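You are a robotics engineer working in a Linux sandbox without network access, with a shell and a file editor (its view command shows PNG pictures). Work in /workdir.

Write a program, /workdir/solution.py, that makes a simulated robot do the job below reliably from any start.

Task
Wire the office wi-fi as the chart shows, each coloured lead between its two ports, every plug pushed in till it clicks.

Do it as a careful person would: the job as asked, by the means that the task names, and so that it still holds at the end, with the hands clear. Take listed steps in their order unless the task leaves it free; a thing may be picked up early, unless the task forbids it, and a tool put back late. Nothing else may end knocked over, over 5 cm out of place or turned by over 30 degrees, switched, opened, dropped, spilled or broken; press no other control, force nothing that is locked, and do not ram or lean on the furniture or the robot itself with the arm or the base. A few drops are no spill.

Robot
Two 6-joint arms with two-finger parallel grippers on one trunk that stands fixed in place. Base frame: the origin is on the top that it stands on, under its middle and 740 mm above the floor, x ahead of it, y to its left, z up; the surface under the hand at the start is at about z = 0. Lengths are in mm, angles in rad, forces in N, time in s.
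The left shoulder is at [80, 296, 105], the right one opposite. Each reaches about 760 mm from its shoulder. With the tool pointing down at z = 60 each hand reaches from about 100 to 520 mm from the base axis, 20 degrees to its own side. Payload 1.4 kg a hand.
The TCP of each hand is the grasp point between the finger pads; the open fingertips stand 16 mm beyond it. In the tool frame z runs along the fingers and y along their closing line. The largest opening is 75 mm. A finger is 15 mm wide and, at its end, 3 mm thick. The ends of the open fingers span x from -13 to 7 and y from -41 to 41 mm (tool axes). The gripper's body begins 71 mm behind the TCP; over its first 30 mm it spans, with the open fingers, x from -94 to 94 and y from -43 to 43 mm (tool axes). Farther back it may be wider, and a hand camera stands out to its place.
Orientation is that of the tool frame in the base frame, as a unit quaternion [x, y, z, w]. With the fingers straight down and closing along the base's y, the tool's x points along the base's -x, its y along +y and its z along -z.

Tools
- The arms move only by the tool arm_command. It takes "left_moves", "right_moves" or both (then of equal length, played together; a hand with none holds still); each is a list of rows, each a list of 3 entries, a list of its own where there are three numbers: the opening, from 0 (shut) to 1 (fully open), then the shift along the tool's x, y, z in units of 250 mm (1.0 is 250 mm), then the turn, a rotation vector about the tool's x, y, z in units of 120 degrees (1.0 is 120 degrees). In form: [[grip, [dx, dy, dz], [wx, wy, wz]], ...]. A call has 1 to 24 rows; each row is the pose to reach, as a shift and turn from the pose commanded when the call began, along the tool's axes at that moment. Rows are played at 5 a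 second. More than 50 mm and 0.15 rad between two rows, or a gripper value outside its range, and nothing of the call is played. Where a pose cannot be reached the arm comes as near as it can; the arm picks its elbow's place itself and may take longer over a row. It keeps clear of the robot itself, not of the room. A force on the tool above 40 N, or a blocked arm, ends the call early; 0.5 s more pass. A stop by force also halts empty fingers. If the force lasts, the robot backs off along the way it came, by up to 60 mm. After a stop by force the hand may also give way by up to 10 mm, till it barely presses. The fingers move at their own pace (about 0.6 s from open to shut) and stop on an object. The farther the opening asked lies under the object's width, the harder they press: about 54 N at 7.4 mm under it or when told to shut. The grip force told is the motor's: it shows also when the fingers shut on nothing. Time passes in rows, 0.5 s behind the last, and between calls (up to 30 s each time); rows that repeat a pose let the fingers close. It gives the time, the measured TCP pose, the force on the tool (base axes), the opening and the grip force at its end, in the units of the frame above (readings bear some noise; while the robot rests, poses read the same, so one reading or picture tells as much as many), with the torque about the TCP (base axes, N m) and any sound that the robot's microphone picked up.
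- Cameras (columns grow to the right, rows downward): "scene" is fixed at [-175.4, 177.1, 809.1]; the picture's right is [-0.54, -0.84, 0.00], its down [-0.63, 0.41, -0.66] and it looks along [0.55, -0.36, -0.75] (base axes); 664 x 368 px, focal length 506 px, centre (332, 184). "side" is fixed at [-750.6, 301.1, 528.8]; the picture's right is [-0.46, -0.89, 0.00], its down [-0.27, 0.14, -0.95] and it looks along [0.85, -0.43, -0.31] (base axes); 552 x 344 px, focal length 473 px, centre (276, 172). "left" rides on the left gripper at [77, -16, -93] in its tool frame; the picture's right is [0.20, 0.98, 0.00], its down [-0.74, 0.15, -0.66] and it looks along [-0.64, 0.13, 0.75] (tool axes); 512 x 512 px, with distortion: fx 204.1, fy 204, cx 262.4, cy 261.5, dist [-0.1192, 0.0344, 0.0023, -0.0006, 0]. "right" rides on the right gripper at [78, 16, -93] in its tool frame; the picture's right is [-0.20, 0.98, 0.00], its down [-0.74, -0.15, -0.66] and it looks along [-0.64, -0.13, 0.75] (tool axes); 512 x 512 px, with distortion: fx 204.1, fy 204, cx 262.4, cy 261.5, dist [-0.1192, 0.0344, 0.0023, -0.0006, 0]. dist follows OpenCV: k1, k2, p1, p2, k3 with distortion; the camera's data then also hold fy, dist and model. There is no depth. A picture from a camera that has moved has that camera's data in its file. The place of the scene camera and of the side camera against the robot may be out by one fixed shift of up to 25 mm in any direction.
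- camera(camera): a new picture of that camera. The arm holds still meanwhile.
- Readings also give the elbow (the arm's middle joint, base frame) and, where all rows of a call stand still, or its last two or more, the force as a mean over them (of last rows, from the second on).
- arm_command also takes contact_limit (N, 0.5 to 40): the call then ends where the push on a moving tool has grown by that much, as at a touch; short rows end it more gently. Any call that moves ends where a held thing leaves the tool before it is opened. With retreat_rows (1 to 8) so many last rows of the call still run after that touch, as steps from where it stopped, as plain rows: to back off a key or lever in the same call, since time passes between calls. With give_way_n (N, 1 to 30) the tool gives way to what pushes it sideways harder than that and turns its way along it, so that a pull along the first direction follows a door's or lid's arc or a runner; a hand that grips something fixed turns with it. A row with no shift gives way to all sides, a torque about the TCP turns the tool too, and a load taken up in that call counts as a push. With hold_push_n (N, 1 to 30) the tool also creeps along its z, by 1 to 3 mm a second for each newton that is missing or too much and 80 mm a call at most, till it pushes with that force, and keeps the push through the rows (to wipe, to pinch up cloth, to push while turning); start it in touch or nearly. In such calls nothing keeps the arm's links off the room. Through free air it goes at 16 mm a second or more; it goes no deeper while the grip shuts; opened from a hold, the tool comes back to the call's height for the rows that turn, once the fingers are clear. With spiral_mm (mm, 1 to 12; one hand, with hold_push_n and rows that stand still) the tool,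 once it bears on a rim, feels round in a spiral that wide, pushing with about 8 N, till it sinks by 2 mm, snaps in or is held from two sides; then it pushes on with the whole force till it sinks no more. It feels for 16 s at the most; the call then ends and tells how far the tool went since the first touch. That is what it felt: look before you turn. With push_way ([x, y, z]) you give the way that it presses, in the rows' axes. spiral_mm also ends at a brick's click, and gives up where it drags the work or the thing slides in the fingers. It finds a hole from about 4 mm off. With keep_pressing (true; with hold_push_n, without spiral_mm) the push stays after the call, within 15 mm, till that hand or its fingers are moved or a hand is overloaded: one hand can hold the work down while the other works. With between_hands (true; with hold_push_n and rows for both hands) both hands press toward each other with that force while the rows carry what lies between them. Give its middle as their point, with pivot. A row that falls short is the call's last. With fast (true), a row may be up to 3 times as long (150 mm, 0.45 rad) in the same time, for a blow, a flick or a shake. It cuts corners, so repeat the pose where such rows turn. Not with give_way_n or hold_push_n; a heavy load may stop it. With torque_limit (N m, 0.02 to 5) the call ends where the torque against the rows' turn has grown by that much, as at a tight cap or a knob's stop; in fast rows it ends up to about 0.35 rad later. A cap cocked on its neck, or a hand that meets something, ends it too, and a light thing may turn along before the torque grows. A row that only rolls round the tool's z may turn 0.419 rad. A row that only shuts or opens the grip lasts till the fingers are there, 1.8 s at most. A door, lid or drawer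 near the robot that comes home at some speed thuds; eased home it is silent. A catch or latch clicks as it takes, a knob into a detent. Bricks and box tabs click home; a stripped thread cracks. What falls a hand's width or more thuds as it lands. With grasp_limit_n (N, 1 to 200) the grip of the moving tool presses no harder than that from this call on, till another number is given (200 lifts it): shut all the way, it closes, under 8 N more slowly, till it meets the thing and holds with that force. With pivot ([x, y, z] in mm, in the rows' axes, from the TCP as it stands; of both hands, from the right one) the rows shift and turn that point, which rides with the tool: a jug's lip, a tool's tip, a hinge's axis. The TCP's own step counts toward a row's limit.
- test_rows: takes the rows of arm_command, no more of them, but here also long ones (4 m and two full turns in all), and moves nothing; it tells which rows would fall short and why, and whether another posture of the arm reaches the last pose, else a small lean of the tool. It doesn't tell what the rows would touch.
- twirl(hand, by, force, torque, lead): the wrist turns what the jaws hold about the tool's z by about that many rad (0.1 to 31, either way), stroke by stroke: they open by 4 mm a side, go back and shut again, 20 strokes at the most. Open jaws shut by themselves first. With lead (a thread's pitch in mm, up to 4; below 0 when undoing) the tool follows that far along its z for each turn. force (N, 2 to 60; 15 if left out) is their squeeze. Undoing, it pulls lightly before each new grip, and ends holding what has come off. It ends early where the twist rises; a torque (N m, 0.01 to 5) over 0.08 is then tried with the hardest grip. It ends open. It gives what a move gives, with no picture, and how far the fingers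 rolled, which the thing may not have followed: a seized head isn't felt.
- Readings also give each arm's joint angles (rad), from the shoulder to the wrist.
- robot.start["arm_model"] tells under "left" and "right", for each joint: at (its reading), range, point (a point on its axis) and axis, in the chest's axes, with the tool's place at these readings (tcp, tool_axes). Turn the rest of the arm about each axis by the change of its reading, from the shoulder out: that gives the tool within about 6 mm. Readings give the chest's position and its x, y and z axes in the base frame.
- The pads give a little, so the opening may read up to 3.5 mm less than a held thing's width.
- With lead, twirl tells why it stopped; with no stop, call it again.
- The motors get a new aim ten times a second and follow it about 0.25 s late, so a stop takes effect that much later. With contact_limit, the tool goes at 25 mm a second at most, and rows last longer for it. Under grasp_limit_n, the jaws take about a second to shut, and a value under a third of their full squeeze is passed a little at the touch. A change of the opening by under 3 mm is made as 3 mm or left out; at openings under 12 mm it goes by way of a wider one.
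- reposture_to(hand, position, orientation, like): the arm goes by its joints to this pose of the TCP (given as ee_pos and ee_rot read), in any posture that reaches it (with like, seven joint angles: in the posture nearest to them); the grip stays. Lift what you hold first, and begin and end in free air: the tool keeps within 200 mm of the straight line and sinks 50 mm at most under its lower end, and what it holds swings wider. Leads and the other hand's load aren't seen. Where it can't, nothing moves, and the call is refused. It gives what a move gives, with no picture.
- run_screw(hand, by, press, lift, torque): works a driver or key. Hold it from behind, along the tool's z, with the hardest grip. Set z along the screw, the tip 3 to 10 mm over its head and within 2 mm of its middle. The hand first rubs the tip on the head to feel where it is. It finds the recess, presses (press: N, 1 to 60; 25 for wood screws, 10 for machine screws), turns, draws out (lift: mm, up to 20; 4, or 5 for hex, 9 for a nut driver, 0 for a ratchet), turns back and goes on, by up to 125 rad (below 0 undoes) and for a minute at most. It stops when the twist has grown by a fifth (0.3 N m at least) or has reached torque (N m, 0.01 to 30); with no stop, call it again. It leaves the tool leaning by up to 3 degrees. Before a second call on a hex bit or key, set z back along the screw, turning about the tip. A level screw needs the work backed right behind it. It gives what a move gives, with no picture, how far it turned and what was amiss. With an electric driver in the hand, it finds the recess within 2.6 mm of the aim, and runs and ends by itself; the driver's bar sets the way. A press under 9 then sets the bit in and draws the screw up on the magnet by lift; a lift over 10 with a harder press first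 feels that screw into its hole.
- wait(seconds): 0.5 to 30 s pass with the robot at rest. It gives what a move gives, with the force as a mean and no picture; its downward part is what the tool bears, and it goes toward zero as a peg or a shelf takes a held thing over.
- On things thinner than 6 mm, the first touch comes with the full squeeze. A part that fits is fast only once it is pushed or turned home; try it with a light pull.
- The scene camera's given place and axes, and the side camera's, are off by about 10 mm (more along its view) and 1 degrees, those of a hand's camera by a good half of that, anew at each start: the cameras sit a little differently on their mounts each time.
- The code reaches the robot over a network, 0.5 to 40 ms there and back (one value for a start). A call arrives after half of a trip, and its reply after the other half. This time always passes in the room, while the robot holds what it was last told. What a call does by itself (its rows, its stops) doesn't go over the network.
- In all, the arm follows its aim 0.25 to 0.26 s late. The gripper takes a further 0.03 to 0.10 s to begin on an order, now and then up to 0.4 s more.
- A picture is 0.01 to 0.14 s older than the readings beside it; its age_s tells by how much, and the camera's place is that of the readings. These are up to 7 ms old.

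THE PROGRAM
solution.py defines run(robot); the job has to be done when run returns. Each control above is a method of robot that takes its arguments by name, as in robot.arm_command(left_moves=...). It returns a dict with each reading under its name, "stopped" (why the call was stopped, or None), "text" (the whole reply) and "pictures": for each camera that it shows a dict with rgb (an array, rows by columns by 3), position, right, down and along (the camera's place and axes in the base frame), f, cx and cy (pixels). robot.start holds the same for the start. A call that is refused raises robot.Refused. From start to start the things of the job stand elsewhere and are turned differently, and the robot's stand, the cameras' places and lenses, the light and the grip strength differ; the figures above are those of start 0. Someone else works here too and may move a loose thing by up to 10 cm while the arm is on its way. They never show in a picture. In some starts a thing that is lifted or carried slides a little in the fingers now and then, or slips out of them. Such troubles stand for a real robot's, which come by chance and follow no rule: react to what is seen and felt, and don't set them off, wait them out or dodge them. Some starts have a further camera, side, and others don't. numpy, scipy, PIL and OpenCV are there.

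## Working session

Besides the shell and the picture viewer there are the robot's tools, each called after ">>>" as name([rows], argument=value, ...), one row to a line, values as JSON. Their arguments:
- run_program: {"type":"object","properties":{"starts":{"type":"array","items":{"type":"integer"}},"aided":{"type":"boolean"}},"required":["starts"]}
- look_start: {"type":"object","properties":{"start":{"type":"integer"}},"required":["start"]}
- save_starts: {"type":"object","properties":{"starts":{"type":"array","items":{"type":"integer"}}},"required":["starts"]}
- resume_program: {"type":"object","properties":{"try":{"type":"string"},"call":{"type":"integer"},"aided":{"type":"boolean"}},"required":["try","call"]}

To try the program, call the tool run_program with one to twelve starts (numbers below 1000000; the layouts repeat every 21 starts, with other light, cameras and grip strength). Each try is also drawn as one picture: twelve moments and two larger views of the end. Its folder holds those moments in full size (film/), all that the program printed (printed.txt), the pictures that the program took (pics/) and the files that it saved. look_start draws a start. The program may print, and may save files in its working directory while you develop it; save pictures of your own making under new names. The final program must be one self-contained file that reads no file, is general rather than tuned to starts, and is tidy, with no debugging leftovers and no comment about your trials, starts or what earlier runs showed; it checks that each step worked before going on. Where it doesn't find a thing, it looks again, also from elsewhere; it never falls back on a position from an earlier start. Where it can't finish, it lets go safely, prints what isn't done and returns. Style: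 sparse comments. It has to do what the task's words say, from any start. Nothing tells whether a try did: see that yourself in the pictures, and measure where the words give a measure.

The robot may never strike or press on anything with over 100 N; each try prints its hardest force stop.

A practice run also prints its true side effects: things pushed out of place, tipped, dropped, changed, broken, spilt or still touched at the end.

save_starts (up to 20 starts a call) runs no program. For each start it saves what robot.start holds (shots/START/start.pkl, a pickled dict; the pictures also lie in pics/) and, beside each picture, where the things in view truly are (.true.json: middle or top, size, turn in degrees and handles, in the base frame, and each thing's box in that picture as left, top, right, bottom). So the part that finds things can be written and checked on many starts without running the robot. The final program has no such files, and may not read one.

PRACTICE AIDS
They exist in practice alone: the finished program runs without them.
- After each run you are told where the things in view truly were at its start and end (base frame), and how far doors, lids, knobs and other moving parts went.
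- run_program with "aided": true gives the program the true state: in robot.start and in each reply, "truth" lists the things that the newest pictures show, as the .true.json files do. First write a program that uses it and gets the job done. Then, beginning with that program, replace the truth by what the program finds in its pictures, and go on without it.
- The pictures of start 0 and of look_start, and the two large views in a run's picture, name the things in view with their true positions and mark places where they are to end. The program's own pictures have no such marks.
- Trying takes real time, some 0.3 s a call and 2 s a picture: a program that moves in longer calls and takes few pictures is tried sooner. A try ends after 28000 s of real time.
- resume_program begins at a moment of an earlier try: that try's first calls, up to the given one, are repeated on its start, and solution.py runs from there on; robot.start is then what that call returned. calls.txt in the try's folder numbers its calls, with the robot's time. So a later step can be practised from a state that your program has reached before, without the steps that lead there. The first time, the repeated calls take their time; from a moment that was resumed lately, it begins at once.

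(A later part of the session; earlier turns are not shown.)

>>> run_program(starts=[300,301,302,303,304,305,306,307,308,309,310,311])

```text
start 300: the program ran to its end; ended at 381 s after 247 calls; force stops 0; side effects: none; picture: runs/040_start300/film.png
truly, at the start (base frame, mm): red lead middle [189.0, -141.0, 3.0]; red plug middle [211.0, -277.0, 6.0], turned -162.0 degrees; red plug middle [247.0, -265.0, 6.0], turned -160.0 degrees; yellow lead middle [232.0, -120.0, 5.0]; yellow plug middle [297.0, -220.0, 6.0], turned -139.0 degrees; yellow plug middle [318.0, -201.0, 6.0], turned -142.0 degrees; blue lead middle [455.0, -346.0, 4.0]; blue plug middle [379.0, -254.0, 6.0], turned 32.0 degrees; blue plug middle [411.0, -235.0, 6.0], turned 29.0 degrees; green lead middle [496.0, -414.0, 3.0]; green plug middle [361.0, -378.0, 6.0], turned 66.0 degrees; green plug middle [377.0, -346.0, 7.0], turned 69.0 degrees; wiring chart middle [541.0, 17.0, 163.0], turned -45.0 degrees
truly, at the end (base frame, mm): red lead middle [142.0, -83.0, 21.0]; red plug middle [300.0, -88.0, 38.0], turned -45.0 degrees; red plug middle [131.0, 82.0, 38.0], turned -45.0 degrees; yellow lead middle [201.0, -140.0, 19.0]; yellow plug middle [339.0, -125.0, 38.0], turned -45.0 degrees; yellow plug middle [217.0, -3.0, 38.0], turned -45.0 degrees; blue lead middle [364.0, -301.0, 19.0]; blue plug middle [378.0, -162.0, 38.0], turned -45.0 degrees; blue plug middle [500.0, -285.0, 38.0], turned -45.0 degrees; green lead middle [452.0, -340.0, 29.0]; green plug middle [416.0, -201.0, 38.0], turned -45.0 degrees; green plug middle [592.0, -377.0, 38.0], turned -45.0 degrees; wiring chart middle [541.0, 17.0, 163.0], turned -45.0 degrees
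All four leads are plugged in.

start 301: the program ran to its end; ended at 450 s after 318 calls; force stops 0; side effects: none; picture: runs/040_start301/film.png
truly, at the start (base frame, mm): red lead middle [141.0, -60.0, 3.0]; red plug middle [144.0, -197.0, 6.0], turned -171.0 degrees; red plug middle [182.0, -191.0, 6.0], turned -171.0 degrees; yellow lead middle [162.0, -152.0, 7.0]; yellow plug middle [273.0, -189.0, 6.0], turned -100.0 degrees; yellow plug middle [280.0, -152.0, 6.0], turned -100.0 degrees; blue lead middle [457.0, -365.0, 3.0]; blue plug middle [391.0, -265.0, 6.0], turned 24.0 degrees; blue plug middle [426.0, -250.0, 6.0], turned 24.0 degrees; green lead middle [335.0, -432.0, 3.0]; green plug middle [257.0, -317.0, 6.0], turned 26.0 degrees; green plug middle [291.0, -301.0, 6.0], turned 26.0 degrees; wiring chart middle [541.0, 17.0, 163.0], turned -45.0 degrees
truly, at the end (base frame, mm): red lead middle [140.0, -83.0, 24.0]; red plug middle [300.0, -88.0, 38.0], turned -45.0 degrees; red plug middle [132.0, 81.0, 38.0], turned -44.0 degrees; yellow lead middle [202.0, -142.0, 25.0]; yellow plug middle [339.0, -124.0, 38.0], turned -47.0 degrees; yellow plug middle [218.0, -2.0, 38.0], turned -44.0 degrees; blue lead middle [363.0, -300.0, 20.0]; blue plug middle [378.0, -162.0, 38.0], turned -45.0 degrees; blue plug middle [500.0, -285.0, 38.0], turned -45.0 degrees; green lead middle [419.0, -374.0, 19.0]; green plug middle [416.0, -201.0, 38.0], turned -45.0 degrees; green plug middle [592.0, -377.0, 38.0], turned -45.0 degrees; wiring chart middle [541.0, 17.0, 163.0], turned -45.0 degrees
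Setback: the arm was stopped on its way.
Setback: the plug did not go home.
All four leads are plugged in.

start 302: the program ran to its end; ended at 402 s after 257 calls; force stops 0; side effects: none; picture: runs/040_start302/film.png
truly, at the start (base frame, mm): red lead middle [186.0, -113.0, 3.0]; red plug middle [220.0, -246.0, 6.0], turned -157.0 degrees; red plug middle [255.0, -232.0, 6.0], turned -157.0 degrees; yellow lead middle [151.0, -148.0, 5.0]; yellow plug middle [266.0, -167.0, 7.0], turned -89.0 degrees; yellow plug middle [272.0, -129.0, 6.0], turned -90.0 degrees; blue lead middle [491.0, -323.0, 3.0]; blue plug middle [400.0, -247.0, 6.0], turned 41.0 degrees; blue plug middle [428.0, -222.0, 6.0], turned 41.0 degrees; green lead middle [443.0, -364.0, 3.0]; green plug middle [333.0, -279.0, 6.0], turned 45.0 degrees; green plug middle [360.0, -252.0, 6.0], turned 45.0 degrees; wiring chart middle [541.0, 17.0, 163.0], turned -45.0 degrees
truly, at the end (base frame, mm): red lead middle [139.0, -81.0, 28.0]; red plug middle [300.0, -88.0, 39.0], turned -139.0 degrees; red plug middle [131.0, 82.0, 38.0], turned -45.0 degrees; yellow lead middle [196.0, -133.0, 22.0]; yellow plug middle [339.0, -124.0, 38.0], turned -48.0 degrees; yellow plug middle [218.0, -2.0, 38.0], turned -45.0 degrees; blue lead middle [368.0, -278.0, 30.0]; blue plug middle [499.0, -284.0, 38.0], turned -48.0 degrees; blue plug middle [378.0, -162.0, 38.0], turned -45.0 degrees; green lead middle [419.0, -374.0, 19.0]; green plug middle [416.0, -201.0, 38.0], turned -45.0 degrees; green plug middle [592.0, -377.0, 38.0], turned -45.0 degrees; wiring chart middle [541.0, 17.0, 163.0], turned -45.0 degrees
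All four leads are plugged in.

start 303: the program ran to its end; ended at 436 s after 274 calls; force stops 0; side effects: none; picture: runs/040_start303/film.png
truly, at the start (base frame, mm): red lead middle [148.0, -80.0, 4.0]; red plug middle [228.0, -193.0, 6.0], turned -150.0 degrees; yellow lead middle [160.0, -46.0, 4.0]; yellow plug middle [222.0, -141.0, 7.0], turned -133.0 degrees; yellow plug middle [254.0, -126.0, 6.0], turned -136.0 degrees; blue lead middle [496.0, -327.0, 3.0]; blue plug middle [406.0, -249.0, 6.0], turned 40.0 degrees; blue plug middle [435.0, -225.0, 6.0], turned 40.0 degrees; green lead middle [375.0, -352.0, 3.0]; green plug middle [285.0, -246.0, 6.0], turned 32.0 degrees; green plug middle [317.0, -226.0, 6.0], turned 32.0 degrees; wiring chart middle [560.0, -5.0, 163.0], turned -46.0 degrees
truly, at the end (base frame, mm): red lead middle [147.0, -60.0, 36.0]; red plug middle [300.0, -88.0, 39.0], turned -45.0 degrees; red plug middle [131.0, 81.0, 38.0], turned -43.0 degrees; yellow lead middle [193.0, -82.0, 41.0]; yellow plug middle [338.0, -124.0, 38.0], turned -49.0 degrees; yellow plug middle [218.0, -2.0, 38.0], turned -45.0 degrees; blue lead middle [374.0, -290.0, 24.0]; blue plug middle [500.0, -284.0, 38.0], turned -45.0 degrees; blue plug middle [378.0, -162.0, 38.0], turned -45.0 degrees; green lead middle [416.0, -371.0, 18.0]; green plug middle [416.0, -201.0, 38.0], turned -45.0 degrees; green plug middle [592.0, -377.0, 38.0], turned -45.0 degrees; wiring chart middle [560.0, -5.0, 163.0], turned -46.0 degrees
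Setback: the plug did not go home.
All four leads are plugged in.

start 304: the program ran to its end; ended at 331 s after 201 calls; force stops 0; side effects: none; picture: runs/040_start304/film.png
truly, at the start (base frame, mm): red lead middle [132.0, -131.0, 3.0]; red plug middle [220.0, -236.0, 6.0], turned -132.0 degrees; red plug middle [246.0, -208.0, 6.0], turned -132.0 degrees; yellow lead middle [164.0, -8.0, 3.0]; yellow plug middle [248.0, -93.0, 6.0], turned -126.0 degrees; yellow plug middle [270.0, -62.0, 6.0], turned -126.0 degrees; blue lead middle [492.0, -382.0, 3.0]; blue plug middle [408.0, -298.0, 6.0], turned 36.0 degrees; blue plug middle [438.0, -276.0, 6.0], turned 36.0 degrees; green lead middle [396.0, -473.0, 3.0]; green plug middle [322.0, -355.0, 6.0], turned 24.0 degrees; green plug middle [356.0, -340.0, 6.0], turned 24.0 degrees; wiring chart middle [537.0, 19.0, 163.0], turned -45.0 degrees
truly, at the end (base frame, mm): red lead middle [130.0, -88.0, 19.0]; red plug middle [300.0, -88.0, 38.0], turned -45.0 degrees; red plug middle [131.0, 82.0, 38.0], turned -44.0 degrees; yellow lead middle [210.0, -130.0, 21.0]; yellow plug middle [218.0, -2.0, 38.0], turned -45.0 degrees; yellow plug middle [339.0, -124.0, 38.0], turned -45.0 degrees; blue lead middle [360.0, -284.0, 24.0]; blue plug middle [378.0, -162.0, 38.0], turned -45.0 degrees; blue plug middle [498.0, -285.0, 38.0], turned -49.0 degrees; green lead middle [419.0, -374.0, 19.0]; green plug middle [416.0, -201.0, 38.0], turned -45.0 degrees; green plug middle [592.0, -377.0, 38.0], turned -45.0 degrees; wiring chart middle [537.0, 19.0, 163.0], turned -45.0 degrees
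All four leads are plugged in.

start 305: the program ran to its end; ended at 417 s after 241 calls; force stops 0; side effects: none; picture: runs/040_start305/film.png
truly, at the start (base frame, mm): red lead middle [117.0, -38.0, 3.0]; red plug middle [150.0, -172.0, 6.0], turned -158.0 degrees; red plug middle [185.0, -158.0, 6.0], turned -158.0 degrees; yellow lead middle [253.0, -100.0, 3.0]; yellow plug middle [269.0, -218.0, 6.0], turned -163.0 degrees; yellow plug middle [306.0, -207.0, 6.0], turned -163.0 degrees; blue lead middle [513.0, -391.0, 3.0]; blue plug middle [428.0, -308.0, 6.0], turned 37.0 degrees; blue plug middle [458.0, -285.0, 6.0], turned 37.0 degrees; green lead middle [351.0, -479.0, 3.0]; green plug middle [286.0, -357.0, 6.0], turned 20.0 degrees; green plug middle [322.0, -344.0, 6.0], turned 20.0 degrees; wiring chart middle [549.0, 0.0, 163.0], turned -41.0 degrees
truly, at the end (base frame, mm): red lead middle [140.0, -81.0, 27.0]; red plug middle [300.0, -88.0, 39.0], turned -138.0 degrees; red plug middle [132.0, 81.0, 38.0], turned -42.0 degrees; yellow lead middle [232.0, -73.0, 26.0]; yellow plug middle [340.0, -124.0, 38.0], turned -45.0 degrees; yellow plug middle [217.0, -2.0, 38.0], turned -45.0 degrees; blue lead middle [362.0, -300.0, 20.0]; blue plug middle [378.0, -162.0, 38.0], turned -45.0 degrees; blue plug middle [500.0, -284.0, 38.0], turned -47.0 degrees; green lead middle [419.0, -374.0, 19.0]; green plug middle [416.0, -200.0, 38.0], turned -45.0 degrees; green plug middle [592.0, -376.0, 38.0], turned -45.0 degrees; wiring chart middle [549.0, 0.0, 163.0], turned -41.0 degrees
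All four leads are plugged in.

start 306: the program ran to its end; ended at 436 s after 261 calls; force stops 0; side effects: none; picture: runs/040_start306/film.png
truly, at the start (base frame, mm): red lead middle [160.0, -14.0, 3.0]; red plug middle [197.0, -147.0, 6.0], turned -157.0 degrees; red plug middle [232.0, -132.0, 6.0], turned -157.0 degrees; yellow lead middle [270.0, -20.0, 3.0]; yellow plug middle [312.0, -119.0, 6.0], turned -168.0 degrees; yellow plug middle [349.0, -111.0, 6.0], turned -168.0 degrees; blue lead middle [462.0, -289.0, 3.0]; blue plug middle [403.0, -186.0, 6.0], turned 20.0 degrees; blue plug middle [438.0, -173.0, 6.0], turned 19.0 degrees; green lead middle [439.0, -379.0, 3.0]; green plug middle [312.0, -325.0, 6.0], turned 60.0 degrees; green plug middle [331.0, -292.0, 6.0], turned 57.0 degrees; wiring chart middle [575.0, 50.0, 163.0], turned -45.0 degrees
truly, at the end (base frame, mm): red lead middle [164.0, -52.0, 24.0]; red plug middle [336.0, -52.0, 39.0], turned -45.0 degrees; red plug middle [167.0, 117.0, 38.0], turned -45.0 degrees; yellow lead middle [247.0, -112.0, 20.0]; yellow plug middle [375.0, -89.0, 38.0], turned -45.0 degrees; yellow plug middle [253.0, 33.0, 38.0], turned -45.0 degrees; blue lead middle [408.0, -255.0, 21.0]; blue plug middle [535.0, -249.0, 38.0], turned -46.0 degrees; blue plug middle [414.0, -127.0, 38.0], turned -44.0 degrees; green lead middle [454.0, -339.0, 19.0]; green plug middle [452.0, -165.0, 38.0], turned -45.0 degrees; green plug middle [628.0, -341.0, 38.0], turned -45.0 degrees; wiring chart middle [575.0, 50.0, 163.0], turned -45.0 degrees
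All four leads are plugged in.

start 307: the program ran to its end; ended at 343 s after 223 calls; force stops 0; side effects: none; picture: runs/040_start307/film.png
truly, at the start (base frame, mm): red lead middle [135.0, -150.0, 3.0]; red plug middle [211.0, -265.0, 6.0], turned -139.0 degrees; red plug middle [239.0, -240.0, 6.0], turned -139.0 degrees; yellow lead middle [156.0, 27.0, 3.0]; yellow plug middle [223.0, -66.0, 6.0], turned -146.0 degrees; yellow plug middle [254.0, -45.0, 6.0], turned -146.0 degrees; blue lead middle [354.0, -313.0, 3.0]; blue plug middle [275.0, -224.0, 6.0], turned 33.0 degrees; blue plug middle [307.0, -204.0, 6.0], turned 33.0 degrees; green lead middle [393.0, -456.0, 3.0]; green plug middle [294.0, -358.0, 6.0], turned 38.0 degrees; green plug middle [324.0, -335.0, 6.0], turned 38.0 degrees; wiring chart middle [541.0, 17.0, 163.0], turned -45.0 degrees
truly, at the end (base frame, mm): red lead middle [130.0, -88.0, 20.0]; red plug middle [300.0, -88.0, 38.0], turned -45.0 degrees; red plug middle [131.0, 82.0, 38.0], turned -44.0 degrees; yellow lead middle [212.0, -131.0, 22.0]; yellow plug middle [217.0, -2.0, 38.0], turned -45.0 degrees; yellow plug middle [340.0, -124.0, 38.0], turned -45.0 degrees; blue lead middle [363.0, -300.0, 20.0]; blue plug middle [378.0, -162.0, 38.0], turned -45.0 degrees; blue plug middle [500.0, -284.0, 38.0], turned -45.0 degrees; green lead middle [419.0, -374.0, 19.0]; green plug middle [416.0, -200.0, 38.0], turned -45.0 degrees; green plug middle [592.0, -376.0, 38.0], turned -45.0 degrees; wiring chart middle [541.0, 17.0, 163.0], turned -45.0 degrees
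All four leads are plugged in.

start 308: the program ran to its end; ended at 353 s after 231 calls; force stops 0; side effects: none; picture: runs/040_start308/film.png
truly, at the start (base frame, mm): red lead middle [158.0, -179.0, 3.0]; red plug middle [237.0, -292.0, 6.0], turned -137.0 degrees; red plug middle [265.0, -266.0, 6.0], turned -137.0 degrees; yellow lead middle [216.0, -98.0, 3.0]; yellow plug middle [281.0, -199.0, 6.0], turned -138.0 degrees; yellow plug middle [309.0, -174.0, 6.0], turned -138.0 degrees; blue lead middle [440.0, -371.0, 3.0]; blue plug middle [398.0, -256.0, 6.0], turned 10.0 degrees; blue plug middle [437.0, -256.0, 6.0], turned 15.0 degrees; green lead middle [465.0, -461.0, 4.0]; green plug middle [348.0, -383.0, 6.0], turned 49.0 degrees; green plug middle [377.0, -356.0, 6.0], turned 49.0 degrees; wiring chart middle [537.0, 12.0, 163.0], turned -45.0 degrees
truly, at the end (base frame, mm): red lead middle [129.0, -88.0, 21.0]; red plug middle [300.0, -88.0, 39.0], turned -45.0 degrees; red plug middle [131.0, 82.0, 39.0], turned -47.0 degrees; yellow lead middle [201.0, -140.0, 20.0]; yellow plug middle [339.0, -124.0, 38.0], turned -45.0 degrees; yellow plug middle [217.0, -2.0, 38.0], turned -45.0 degrees; blue lead middle [363.0, -300.0, 20.0]; blue plug middle [378.0, -162.0, 38.0], turned -45.0 degrees; blue plug middle [500.0, -284.0, 38.0], turned -45.0 degrees; green lead middle [419.0, -374.0, 19.0]; green plug middle [416.0, -200.0, 38.0], turned -45.0 degrees; green plug middle [592.0, -376.0, 38.0], turned -45.0 degrees; wiring chart middle [537.0, 12.0, 163.0], turned -45.0 degrees
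All four leads are plugged in.

start 309: the program ran to its end; ended at 359 s after 239 calls; force stops 0; side effects: none; picture: runs/040_start309/film.png
truly, at the start (base frame, mm): red lead middle [155.0, -149.0, 3.0]; red plug middle [198.0, -279.0, 6.0], turned -154.0 degrees; red plug middle [232.0, -263.0, 6.0], turned -154.0 degrees; yellow lead middle [229.0, -112.0, 3.0]; yellow plug middle [281.0, -220.0, 6.0], turned -145.0 degrees; yellow plug middle [312.0, -198.0, 6.0], turned -145.0 degrees; blue lead middle [473.0, -312.0, 3.0]; blue plug middle [392.0, -225.0, 6.0], turned 34.0 degrees; blue plug middle [423.0, -204.0, 6.0], turned 35.0 degrees; green lead middle [406.0, -428.0, 3.0]; green plug middle [316.0, -323.0, 6.0], turned 33.0 degrees; green plug middle [348.0, -302.0, 6.0], turned 33.0 degrees; wiring chart middle [469.0, 72.0, 163.0], turned -46.0 degrees
truly, at the end (base frame, mm): red lead middle [130.0, -88.0, 20.0]; red plug middle [300.0, -88.0, 39.0], turned -45.0 degrees; red plug middle [131.0, 82.0, 38.0], turned -44.0 degrees; yellow lead middle [201.0, -140.0, 20.0]; yellow plug middle [339.0, -124.0, 38.0], turned -45.0 degrees; yellow plug middle [217.0, -2.0, 38.0], turned -45.0 degrees; blue lead middle [372.0, -285.0, 27.0]; blue plug middle [498.0, -285.0, 38.0], turned -49.0 degrees; blue plug middle [378.0, -163.0, 38.0], turned -45.0 degrees; green lead middle [416.0, -371.0, 17.0]; green plug middle [416.0, -200.0, 38.0], turned -45.0 degrees; green plug middle [592.0, -377.0, 38.0], turned -45.0 degrees; wiring chart middle [469.0, 72.0, 163.0], turned -46.0 degrees
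All four leads are plugged in.

start 310: the program ran to its end; ended at 349 s after 231 calls; force stops 0; side effects: none; picture: runs/040_start310/film.png
truly, at the start (base frame, mm): red lead middle [123.0, -21.0, 3.0]; red plug middle [146.0, -156.0, 6.0], turned -162.0 degrees; red plug middle [182.0, -145.0, 6.0], turned -162.0 degrees; yellow lead middle [230.0, -94.0, 3.0]; yellow plug middle [293.0, -195.0, 6.0], turned -139.0 degrees; yellow plug middle [322.0, -170.0, 6.0], turned -139.0 degrees; blue lead middle [486.0, -377.0, 3.0]; blue plug middle [394.0, -301.0, 6.0], turned 41.0 degrees; blue plug middle [423.0, -276.0, 6.0], turned 41.0 degrees; green lead middle [292.0, -383.0, 3.0]; green plug middle [243.0, -254.0, 6.0], turned 13.0 degrees; green plug middle [280.0, -245.0, 6.0], turned 13.0 degrees; wiring chart middle [578.0, -31.0, 163.0], turned -42.0 degrees
truly, at the end (base frame, mm): red lead middle [139.0, -81.0, 28.0]; red plug middle [300.0, -87.0, 38.0], turned -120.0 degrees; red plug middle [132.0, 81.0, 38.0], turned -43.0 degrees; yellow lead middle [200.0, -139.0, 20.0]; yellow plug middle [339.0, -124.0, 38.0], turned -46.0 degrees; yellow plug middle [217.0, -2.0, 38.0], turned -45.0 degrees; blue lead middle [362.0, -300.0, 20.0]; blue plug middle [378.0, -162.0, 38.0], turned -45.0 degrees; blue plug middle [500.0, -284.0, 38.0], turned -45.0 degrees; green lead middle [419.0, -374.0, 19.0]; green plug middle [416.0, -200.0, 38.0], turned -45.0 degrees; green plug middle [592.0, -376.0, 38.0], turned -45.0 degrees; wiring chart middle [578.0, -31.0, 163.0], turned -42.0 degrees
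All four leads are plugged in.

start 311: the program ran to its end; ended at 478 s after 328 calls; force stops 0; side effects: none; picture: runs/040_start311/film.png
truly, at the start (base frame, mm): red lead middle [24.0, -141.0, 3.0]; red plug middle [151.0, -195.0, 6.0], turned -105.0 degrees; red plug middle [160.0, -158.0, 6.0], turned -105.0 degrees; yellow lead middle [182.0, -111.0, 3.0]; yellow plug middle [291.0, -161.0, 6.0], turned -106.0 degrees; yellow plug middle [301.0, -125.0, 6.0], turned -106.0 degrees; blue lead middle [509.0, -327.0, 3.0]; blue plug middle [404.0, -279.0, 6.0], turned 65.0 degrees; blue plug middle [420.0, -245.0, 6.0], turned 65.0 degrees; green lead middle [344.0, -307.0, 3.0]; green plug middle [209.0, -289.0, 6.0], turned 80.0 degrees; green plug middle [215.0, -252.0, 6.0], turned 80.0 degrees; wiring chart middle [541.0, 17.0, 163.0], turned -45.0 degrees
truly, at the end (base frame, mm): red lead middle [136.0, -93.0, 18.0]; red plug middle [300.0, -88.0, 38.0], turned -45.0 degrees; red plug middle [131.0, 82.0, 38.0], turned -44.0 degrees; yellow lead middle [195.0, -127.0, 22.0]; yellow plug middle [339.0, -124.0, 38.0], turned -46.0 degrees; yellow plug middle [218.0, -2.0, 38.0], turned -45.0 degrees; blue lead middle [394.0, -225.0, 20.0]; blue plug middle [500.0, -284.0, 38.0], turned -45.0 degrees; blue plug middle [377.0, -163.0, 37.0], turned -45.0 degrees; green lead middle [449.0, -339.0, 18.0]; green plug middle [416.0, -200.0, 38.0], turned -45.0 degrees; green plug middle [592.0, -376.0, 38.0], turned -45.0 degrees; wiring chart middle [541.0, 17.0, 163.0], turned -45.0 degrees
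All four leads are plugged in.
```

>>> run_program(starts=[312,313,314,315,316,317,318,319,320])

```text
start 312: the program ran to its end; ended at 337 s after 218 calls; force stops 0; side effects: none; picture: runs/041_start312/film.png
truly, at the start (base frame, mm): red lead middle [120.0, -150.0, 3.0]; red plug middle [209.0, -255.0, 6.0], turned -132.0 degrees; red plug middle [234.0, -227.0, 6.0], turned -132.0 degrees; yellow lead middle [159.0, -2.0, 3.0]; yellow plug middle [204.0, -112.0, 6.0], turned -151.0 degrees; yellow plug middle [237.0, -93.0, 6.0], turned -151.0 degrees; blue lead middle [439.0, -324.0, 4.0]; blue plug middle [353.0, -244.0, 6.0], turned 37.0 degrees; blue plug middle [381.0, -217.0, 6.0], turned 37.0 degrees; green lead middle [497.0, -433.0, 3.0]; green plug middle [372.0, -367.0, 6.0], turned 55.0 degrees; green plug middle [398.0, -340.0, 7.0], turned 57.0 degrees; wiring chart middle [560.0, 5.0, 163.0], turned -45.0 degrees
truly, at the end (base frame, mm): red lead middle [130.0, -88.0, 20.0]; red plug middle [300.0, -87.0, 39.0], turned -45.0 degrees; red plug middle [131.0, 81.0, 38.0], turned -45.0 degrees; yellow lead middle [203.0, -141.0, 20.0]; yellow plug middle [339.0, -124.0, 38.0], turned -45.0 degrees; yellow plug middle [217.0, -2.0, 38.0], turned -45.0 degrees; blue lead middle [396.0, -316.0, 27.0]; blue plug middle [378.0, -162.0, 38.0], turned -44.0 degrees; blue plug middle [500.0, -285.0, 38.0], turned -45.0 degrees; green lead middle [420.0, -362.0, 24.0]; green plug middle [416.0, -200.0, 38.0], turned -45.0 degrees; green plug middle [592.0, -376.0, 38.0], turned -45.0 degrees; wiring chart middle [560.0, 5.0, 163.0], turned -45.0 degrees
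All four leads are plugged in.

start 313: the program ran to its end; ended at 323 s after 191 calls; force stops 0; side effects: none; picture: runs/041_start313/film.png
truly, at the start (base frame, mm): red lead middle [207.0, -77.0, 3.0]; red plug middle [230.0, -212.0, 6.0], turned -163.0 degrees; red plug middle [266.0, -201.0, 6.0], turned -163.0 degrees; yellow lead middle [227.0, 33.0, 5.0]; yellow plug middle [274.0, -69.0, 6.0], turned -159.0 degrees; yellow plug middle [309.0, -55.0, 6.0], turned -159.0 degrees; blue lead middle [497.0, -359.0, 3.0]; blue plug middle [454.0, -248.0, 6.0], turned 12.0 degrees; blue plug middle [492.0, -240.0, 6.0], turned 12.0 degrees; green lead middle [386.0, -405.0, 3.0]; green plug middle [307.0, -291.0, 6.0], turned 27.0 degrees; green plug middle [341.0, -274.0, 6.0], turned 27.0 degrees; wiring chart middle [503.0, 115.0, 163.0], turned -46.0 degrees
truly, at the end (base frame, mm): red lead middle [173.0, -53.0, 20.0]; red plug middle [335.0, -52.0, 37.0], turned -45.0 degrees; red plug middle [167.0, 117.0, 38.0], turned -44.0 degrees; yellow lead middle [246.0, -89.0, 22.0]; yellow plug middle [253.0, 33.0, 38.0], turned -44.0 degrees; yellow plug middle [375.0, -89.0, 38.0], turned -46.0 degrees; blue lead middle [398.0, -265.0, 21.0]; blue plug middle [413.0, -127.0, 38.0], turned -45.0 degrees; blue plug middle [536.0, -249.0, 38.0], turned -45.0 degrees; green lead middle [454.0, -338.0, 19.0]; green plug middle [452.0, -165.0, 38.0], turned -45.0 degrees; green plug middle [627.0, -341.0, 38.0], turned -45.0 degrees; wiring chart middle [503.0, 115.0, 163.0], turned -46.0 degrees
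All four leads are plugged in.

start 314: the program ran to its end; ended at 367 s after 232 calls; force stops 0; side effects: none; picture: runs/041_start314/film.png
truly, at the start (base frame, mm): red lead middle [135.0, -181.0, 3.0]; red plug middle [225.0, -285.0, 6.0], turned -131.0 degrees; red plug middle [250.0, -257.0, 6.0], turned -131.0 degrees; yellow lead middle [147.0, 26.0, 3.0]; yellow plug middle [205.0, -75.0, 6.0], turned -147.0 degrees; yellow plug middle [237.0, -54.0, 6.0], turned -147.0 degrees; blue lead middle [459.0, -299.0, 3.0]; blue plug middle [355.0, -241.0, 6.0], turned 52.0 degrees; blue plug middle [379.0, -211.0, 6.0], turned 52.0 degrees; green lead middle [403.0, -451.0, 3.0]; green plug middle [324.0, -336.0, 6.0], turned 26.0 degrees; green plug middle [358.0, -319.0, 6.0], turned 26.0 degrees; wiring chart middle [533.0, 28.0, 163.0], turned -43.0 degrees
truly, at the end (base frame, mm): red lead middle [129.0, -88.0, 20.0]; red plug middle [300.0, -88.0, 38.0], turned -45.0 degrees; red plug middle [131.0, 82.0, 38.0], turned -46.0 degrees; yellow lead middle [209.0, -131.0, 21.0]; yellow plug middle [217.0, -3.0, 38.0], turned -43.0 degrees; yellow plug middle [339.0, -124.0, 38.0], turned -46.0 degrees; blue lead middle [355.0, -291.0, 22.0]; blue plug middle [378.0, -162.0, 38.0], turned -45.0 degrees; blue plug middle [499.0, -284.0, 38.0], turned -48.0 degrees; green lead middle [419.0, -374.0, 19.0]; green plug middle [416.0, -200.0, 38.0], turned -45.0 degrees; green plug middle [592.0, -376.0, 38.0], turned -45.0 degrees; wiring chart middle [533.0, 28.0, 163.0], turned -43.0 degrees
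All four leads are plugged in.

start 315: the program ran to its end; ended at 455 s after 321 calls; force stops 0; side effects: none; picture: runs/041_start315/film.png
truly, at the start (base frame, mm): red lead middle [160.0, -60.0, 4.0]; red plug middle [162.0, -197.0, 6.0], turned -173.0 degrees; red plug middle [200.0, -191.0, 6.0], turned -170.0 degrees; yellow lead middle [118.0, -87.0, 5.0]; yellow plug middle [241.0, -104.0, 7.0], turned -91.0 degrees; yellow plug middle [228.0, -77.0, 6.0], turned -104.0 degrees; blue lead middle [488.0, -296.0, 3.0]; blue plug middle [394.0, -252.0, 6.0], turned 80.0 degrees; blue plug middle [400.0, -214.0, 6.0], turned 80.0 degrees; green lead middle [337.0, -316.0, 3.0]; green plug middle [279.0, -189.0, 6.0], turned 17.0 degrees; green plug middle [315.0, -178.0, 6.0], turned 17.0 degrees; wiring chart middle [519.0, 33.0, 163.0], turned -42.0 degrees
truly, at the end (base frame, mm): red lead middle [159.0, -42.0, 24.0]; red plug middle [299.0, -87.0, 38.0], turned -47.0 degrees; red plug middle [132.0, 81.0, 38.0], turned -41.0 degrees; yellow lead middle [195.0, -84.0, 36.0]; yellow plug middle [338.0, -124.0, 38.0], turned -48.0 degrees; yellow plug middle [218.0, -2.0, 38.0], turned -45.0 degrees; blue lead middle [400.0, -224.0, 24.0]; blue plug middle [500.0, -285.0, 38.0], turned -45.0 degrees; blue plug middle [378.0, -162.0, 39.0], turned -45.0 degrees; green lead middle [419.0, -374.0, 19.0]; green plug middle [416.0, -200.0, 38.0], turned -45.0 degrees; green plug middle [592.0, -377.0, 38.0], turned -45.0 degrees; wiring chart middle [519.0, 33.0, 163.0], turned -42.0 degrees
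Setback: the fingers met something on their way down.
All four leads are plugged in.

start 316: the program ran to its end; ended at 344 s after 218 calls; force stops 0; side effects: none; picture: runs/041_start316/film.png
truly, at the start (base frame, mm): red lead middle [149.0, -175.0, 3.0]; red plug middle [254.0, -262.0, 6.0], turned -122.0 degrees; red plug middle [274.0, -230.0, 6.0], turned -122.0 degrees; yellow lead middle [142.0, -18.0, 3.0]; yellow plug middle [225.0, -104.0, 6.0], turned -127.0 degrees; yellow plug middle [248.0, -74.0, 6.0], turned -127.0 degrees; blue lead middle [484.0, -303.0, 3.0]; blue plug middle [386.0, -242.0, 6.0], turned 57.0 degrees; blue plug middle [407.0, -210.0, 6.0], turned 57.0 degrees; green lead middle [397.0, -445.0, 3.0]; green plug middle [312.0, -334.0, 6.0], turned 29.0 degrees; green plug middle [346.0, -316.0, 6.0], turned 29.0 degrees; wiring chart middle [532.0, 14.0, 163.0], turned -44.0 degrees
truly, at the end (base frame, mm): red lead middle [137.0, -94.0, 19.0]; red plug middle [300.0, -88.0, 38.0], turned -45.0 degrees; red plug middle [131.0, 81.0, 38.0], turned -45.0 degrees; yellow lead middle [194.0, -128.0, 22.0]; yellow plug middle [339.0, -124.0, 38.0], turned -47.0 degrees; yellow plug middle [218.0, -2.0, 38.0], turned -45.0 degrees; blue lead middle [359.0, -295.0, 20.0]; blue plug middle [378.0, -162.0, 38.0], turned -45.0 degrees; blue plug middle [500.0, -284.0, 38.0], turned -45.0 degrees; green lead middle [419.0, -374.0, 19.0]; green plug middle [416.0, -200.0, 38.0], turned -45.0 degrees; green plug middle [592.0, -376.0, 38.0], turned -45.0 degrees; wiring chart middle [532.0, 14.0, 163.0], turned -44.0 degrees
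All four leads are plugged in.

start 317: the program ran to its end; ended at 406 s after 278 calls; force stops 0; side effects: none; picture: runs/041_start317/film.png
truly, at the start (base frame, mm): red lead middle [118.0, -159.0, 3.0]; red plug middle [188.0, -277.0, 6.0], turned -142.0 degrees; red plug middle [218.0, -254.0, 6.0], turned -142.0 degrees; yellow lead middle [182.0, -120.0, 3.0]; yellow plug middle [271.0, -199.0, 6.0], turned -122.0 degrees; yellow plug middle [291.0, -166.0, 6.0], turned -122.0 degrees; blue lead middle [465.0, -284.0, 3.0]; blue plug middle [376.0, -210.0, 6.0], turned 49.0 degrees; blue plug middle [401.0, -182.0, 6.0], turned 49.0 degrees; green lead middle [479.0, -460.0, 3.0]; green plug middle [367.0, -379.0, 6.0], turned 46.0 degrees; green plug middle [393.0, -352.0, 6.0], turned 46.0 degrees; wiring chart middle [505.0, 54.0, 163.0], turned -43.0 degrees
truly, at the end (base frame, mm): red lead middle [130.0, -88.0, 19.0]; red plug middle [300.0, -88.0, 38.0], turned -45.0 degrees; red plug middle [131.0, 81.0, 38.0], turned -44.0 degrees; yellow lead middle [201.0, -140.0, 20.0]; yellow plug middle [339.0, -124.0, 38.0], turned -45.0 degrees; yellow plug middle [218.0, -2.0, 38.0], turned -45.0 degrees; blue lead middle [375.0, -291.0, 24.0]; blue plug middle [500.0, -285.0, 38.0], turned -45.0 degrees; blue plug middle [378.0, -162.0, 38.0], turned -45.0 degrees; green lead middle [417.0, -372.0, 18.0]; green plug middle [416.0, -201.0, 38.0], turned -45.0 degrees; green plug middle [592.0, -377.0, 38.0], turned -45.0 degrees; wiring chart middle [505.0, 54.0, 163.0], turned -43.0 degrees
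All four leads are plugged in.

start 318: the program ran to its end; ended at 418 s after 297 calls; force stops 0; side effects: wifi red lead is still touched; picture: runs/041_start318/film.png
truly, at the start (base frame, mm): red lead middle [191.0, -141.0, 4.0]; red plug middle [219.0, -277.0, 6.0], turned -164.0 degrees; red plug middle [245.0, -263.0, 6.0], turned -163.0 degrees; yellow lead middle [208.0, -54.0, 5.0]; yellow plug middle [281.0, -140.0, 6.0], turned -128.0 degrees; yellow plug middle [302.0, -131.0, 6.0], turned -138.0 degrees; blue lead middle [471.0, -288.0, 3.0]; blue plug middle [380.0, -217.0, 6.0], turned 51.0 degrees; blue plug middle [404.0, -187.0, 6.0], turned 51.0 degrees; green lead middle [445.0, -407.0, 3.0]; green plug middle [323.0, -342.0, 6.0], turned 54.0 degrees; green plug middle [345.0, -311.0, 6.0], turned 54.0 degrees; wiring chart middle [541.0, 17.0, 163.0], turned -45.0 degrees
truly, at the end (base frame, mm): red lead middle [145.0, -41.0, 25.0]; red plug middle [299.0, -87.0, 38.0], turned -8.0 degrees; red plug middle [132.0, 81.0, 38.0], turned -42.0 degrees; yellow lead middle [196.0, -84.0, 29.0]; yellow plug middle [339.0, -124.0, 38.0], turned -46.0 degrees; yellow plug middle [218.0, -3.0, 38.0], turned -42.0 degrees; blue lead middle [373.0, -291.0, 21.0]; blue plug middle [500.0, -284.0, 38.0], turned -45.0 degrees; blue plug middle [378.0, -162.0, 38.0], turned -45.0 degrees; green lead middle [419.0, -374.0, 20.0]; green plug middle [416.0, -200.0, 38.0], turned -45.0 degrees; green plug middle [592.0, -377.0, 38.0], turned -45.0 degrees; wiring chart middle [541.0, 17.0, 163.0], turned -45.0 degrees
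All four leads are plugged in.

start 319: the program ran to its end; ended at 389 s after 248 calls; force stops 0; side effects: none; picture: runs/041_start319/film.png
truly, at the start (base frame, mm): red lead middle [173.0, -73.0, 4.0]; red plug middle [186.0, -211.0, 7.0], turned -168.0 degrees; red plug middle [215.0, -201.0, 7.0], turned -172.0 degrees; yellow lead middle [153.0, -132.0, 5.0]; yellow plug middle [269.0, -168.0, 6.0], turned -99.0 degrees; yellow plug middle [269.0, -130.0, 7.0], turned -101.0 degrees; blue lead middle [469.0, -287.0, 4.0]; blue plug middle [369.0, -224.0, 6.0], turned 54.0 degrees; blue plug middle [392.0, -194.0, 6.0], turned 54.0 degrees; green lead middle [441.0, -352.0, 3.0]; green plug middle [322.0, -281.0, 6.0], turned 51.0 degrees; green plug middle [346.0, -251.0, 6.0], turned 51.0 degrees; wiring chart middle [498.0, 46.0, 163.0], turned -47.0 degrees
truly, at the end (base frame, mm): red lead middle [159.0, -73.0, 25.0]; red plug middle [299.0, -89.0, 38.0], turned -45.0 degrees; red plug middle [132.0, 81.0, 39.0], turned -45.0 degrees; yellow lead middle [196.0, -135.0, 21.0]; yellow plug middle [339.0, -125.0, 37.0], turned -46.0 degrees; yellow plug middle [218.0, -2.0, 38.0], turned -45.0 degrees; blue lead middle [373.0, -291.0, 22.0]; blue plug middle [500.0, -284.0, 38.0], turned -45.0 degrees; blue plug middle [378.0, -162.0, 38.0], turned -45.0 degrees; green lead middle [419.0, -374.0, 20.0]; green plug middle [416.0, -201.0, 38.0], turned -44.0 degrees; green plug middle [592.0, -376.0, 38.0], turned -45.0 degrees; wiring chart middle [498.0, 46.0, 163.0], turned -47.0 degrees
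Setback: the fingers met something on their way down.
All four leads are plugged in.

start 320: the program ran to its end; ended at 387 s after 263 calls; force stops 0; side effects: none; picture: runs/041_start320/film.png
truly, at the start (base frame, mm): red lead middle [138.0, -120.0, 3.0]; red plug middle [215.0, -234.0, 6.0], turned -138.0 degrees; red plug middle [243.0, -209.0, 6.0], turned -138.0 degrees; yellow lead middle [193.0, -20.0, 3.0]; yellow plug middle [267.0, -112.0, 6.0], turned -134.0 degrees; yellow plug middle [294.0, -85.0, 6.0], turned -134.0 degrees; blue lead middle [516.0, -377.0, 3.0]; blue plug middle [415.0, -314.0, 6.0], turned 49.0 degrees; blue plug middle [440.0, -285.0, 6.0], turned 49.0 degrees; green lead middle [332.0, -430.0, 3.0]; green plug middle [264.0, -309.0, 6.0], turned 21.0 degrees; green plug middle [299.0, -295.0, 6.0], turned 21.0 degrees; wiring chart middle [541.0, 17.0, 163.0], turned -45.0 degrees
truly, at the end (base frame, mm): red lead middle [137.0, -94.0, 19.0]; red plug middle [300.0, -88.0, 39.0], turned -45.0 degrees; red plug middle [131.0, 81.0, 38.0], turned -44.0 degrees; yellow lead middle [208.0, -132.0, 24.0]; yellow plug middle [218.0, -2.0, 38.0], turned -45.0 degrees; yellow plug middle [339.0, -124.0, 38.0], turned -47.0 degrees; blue lead middle [362.0, -300.0, 20.0]; blue plug middle [378.0, -162.0, 38.0], turned -45.0 degrees; blue plug middle [500.0, -285.0, 38.0], turned -45.0 degrees; green lead middle [419.0, -374.0, 19.0]; green plug middle [416.0, -200.0, 38.0], turned -45.0 degrees; green plug middle [592.0, -376.0, 38.0], turned -45.0 degrees; wiring chart middle [541.0, 17.0, 163.0], turned -45.0 degrees
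Setback: something else is between the fingers.
All four leads are plugged in.
```

```bash
cd /workdir; cmp solution.py final_v2.py && echo same; ls runs/041_start318; tail -30 runs/041_start318/printed.txt; ls runs/041_start318/pics | tail -20
```

```text
same
calls.txt
film
film.png
pics
printed.txt
solution.py
All four leads are plugged in.
307_right.json
307_right.png
315_right.json
315_right.png
318_right.json
318_right.png
322_right.json
322_right.png
324_right.json
324_right.png
326_right.json
326_right.png
328_right.json
328_right.png
330_right.json
330_right.png
332_right.json
332_right.png
334_right.json
334_right.png
```

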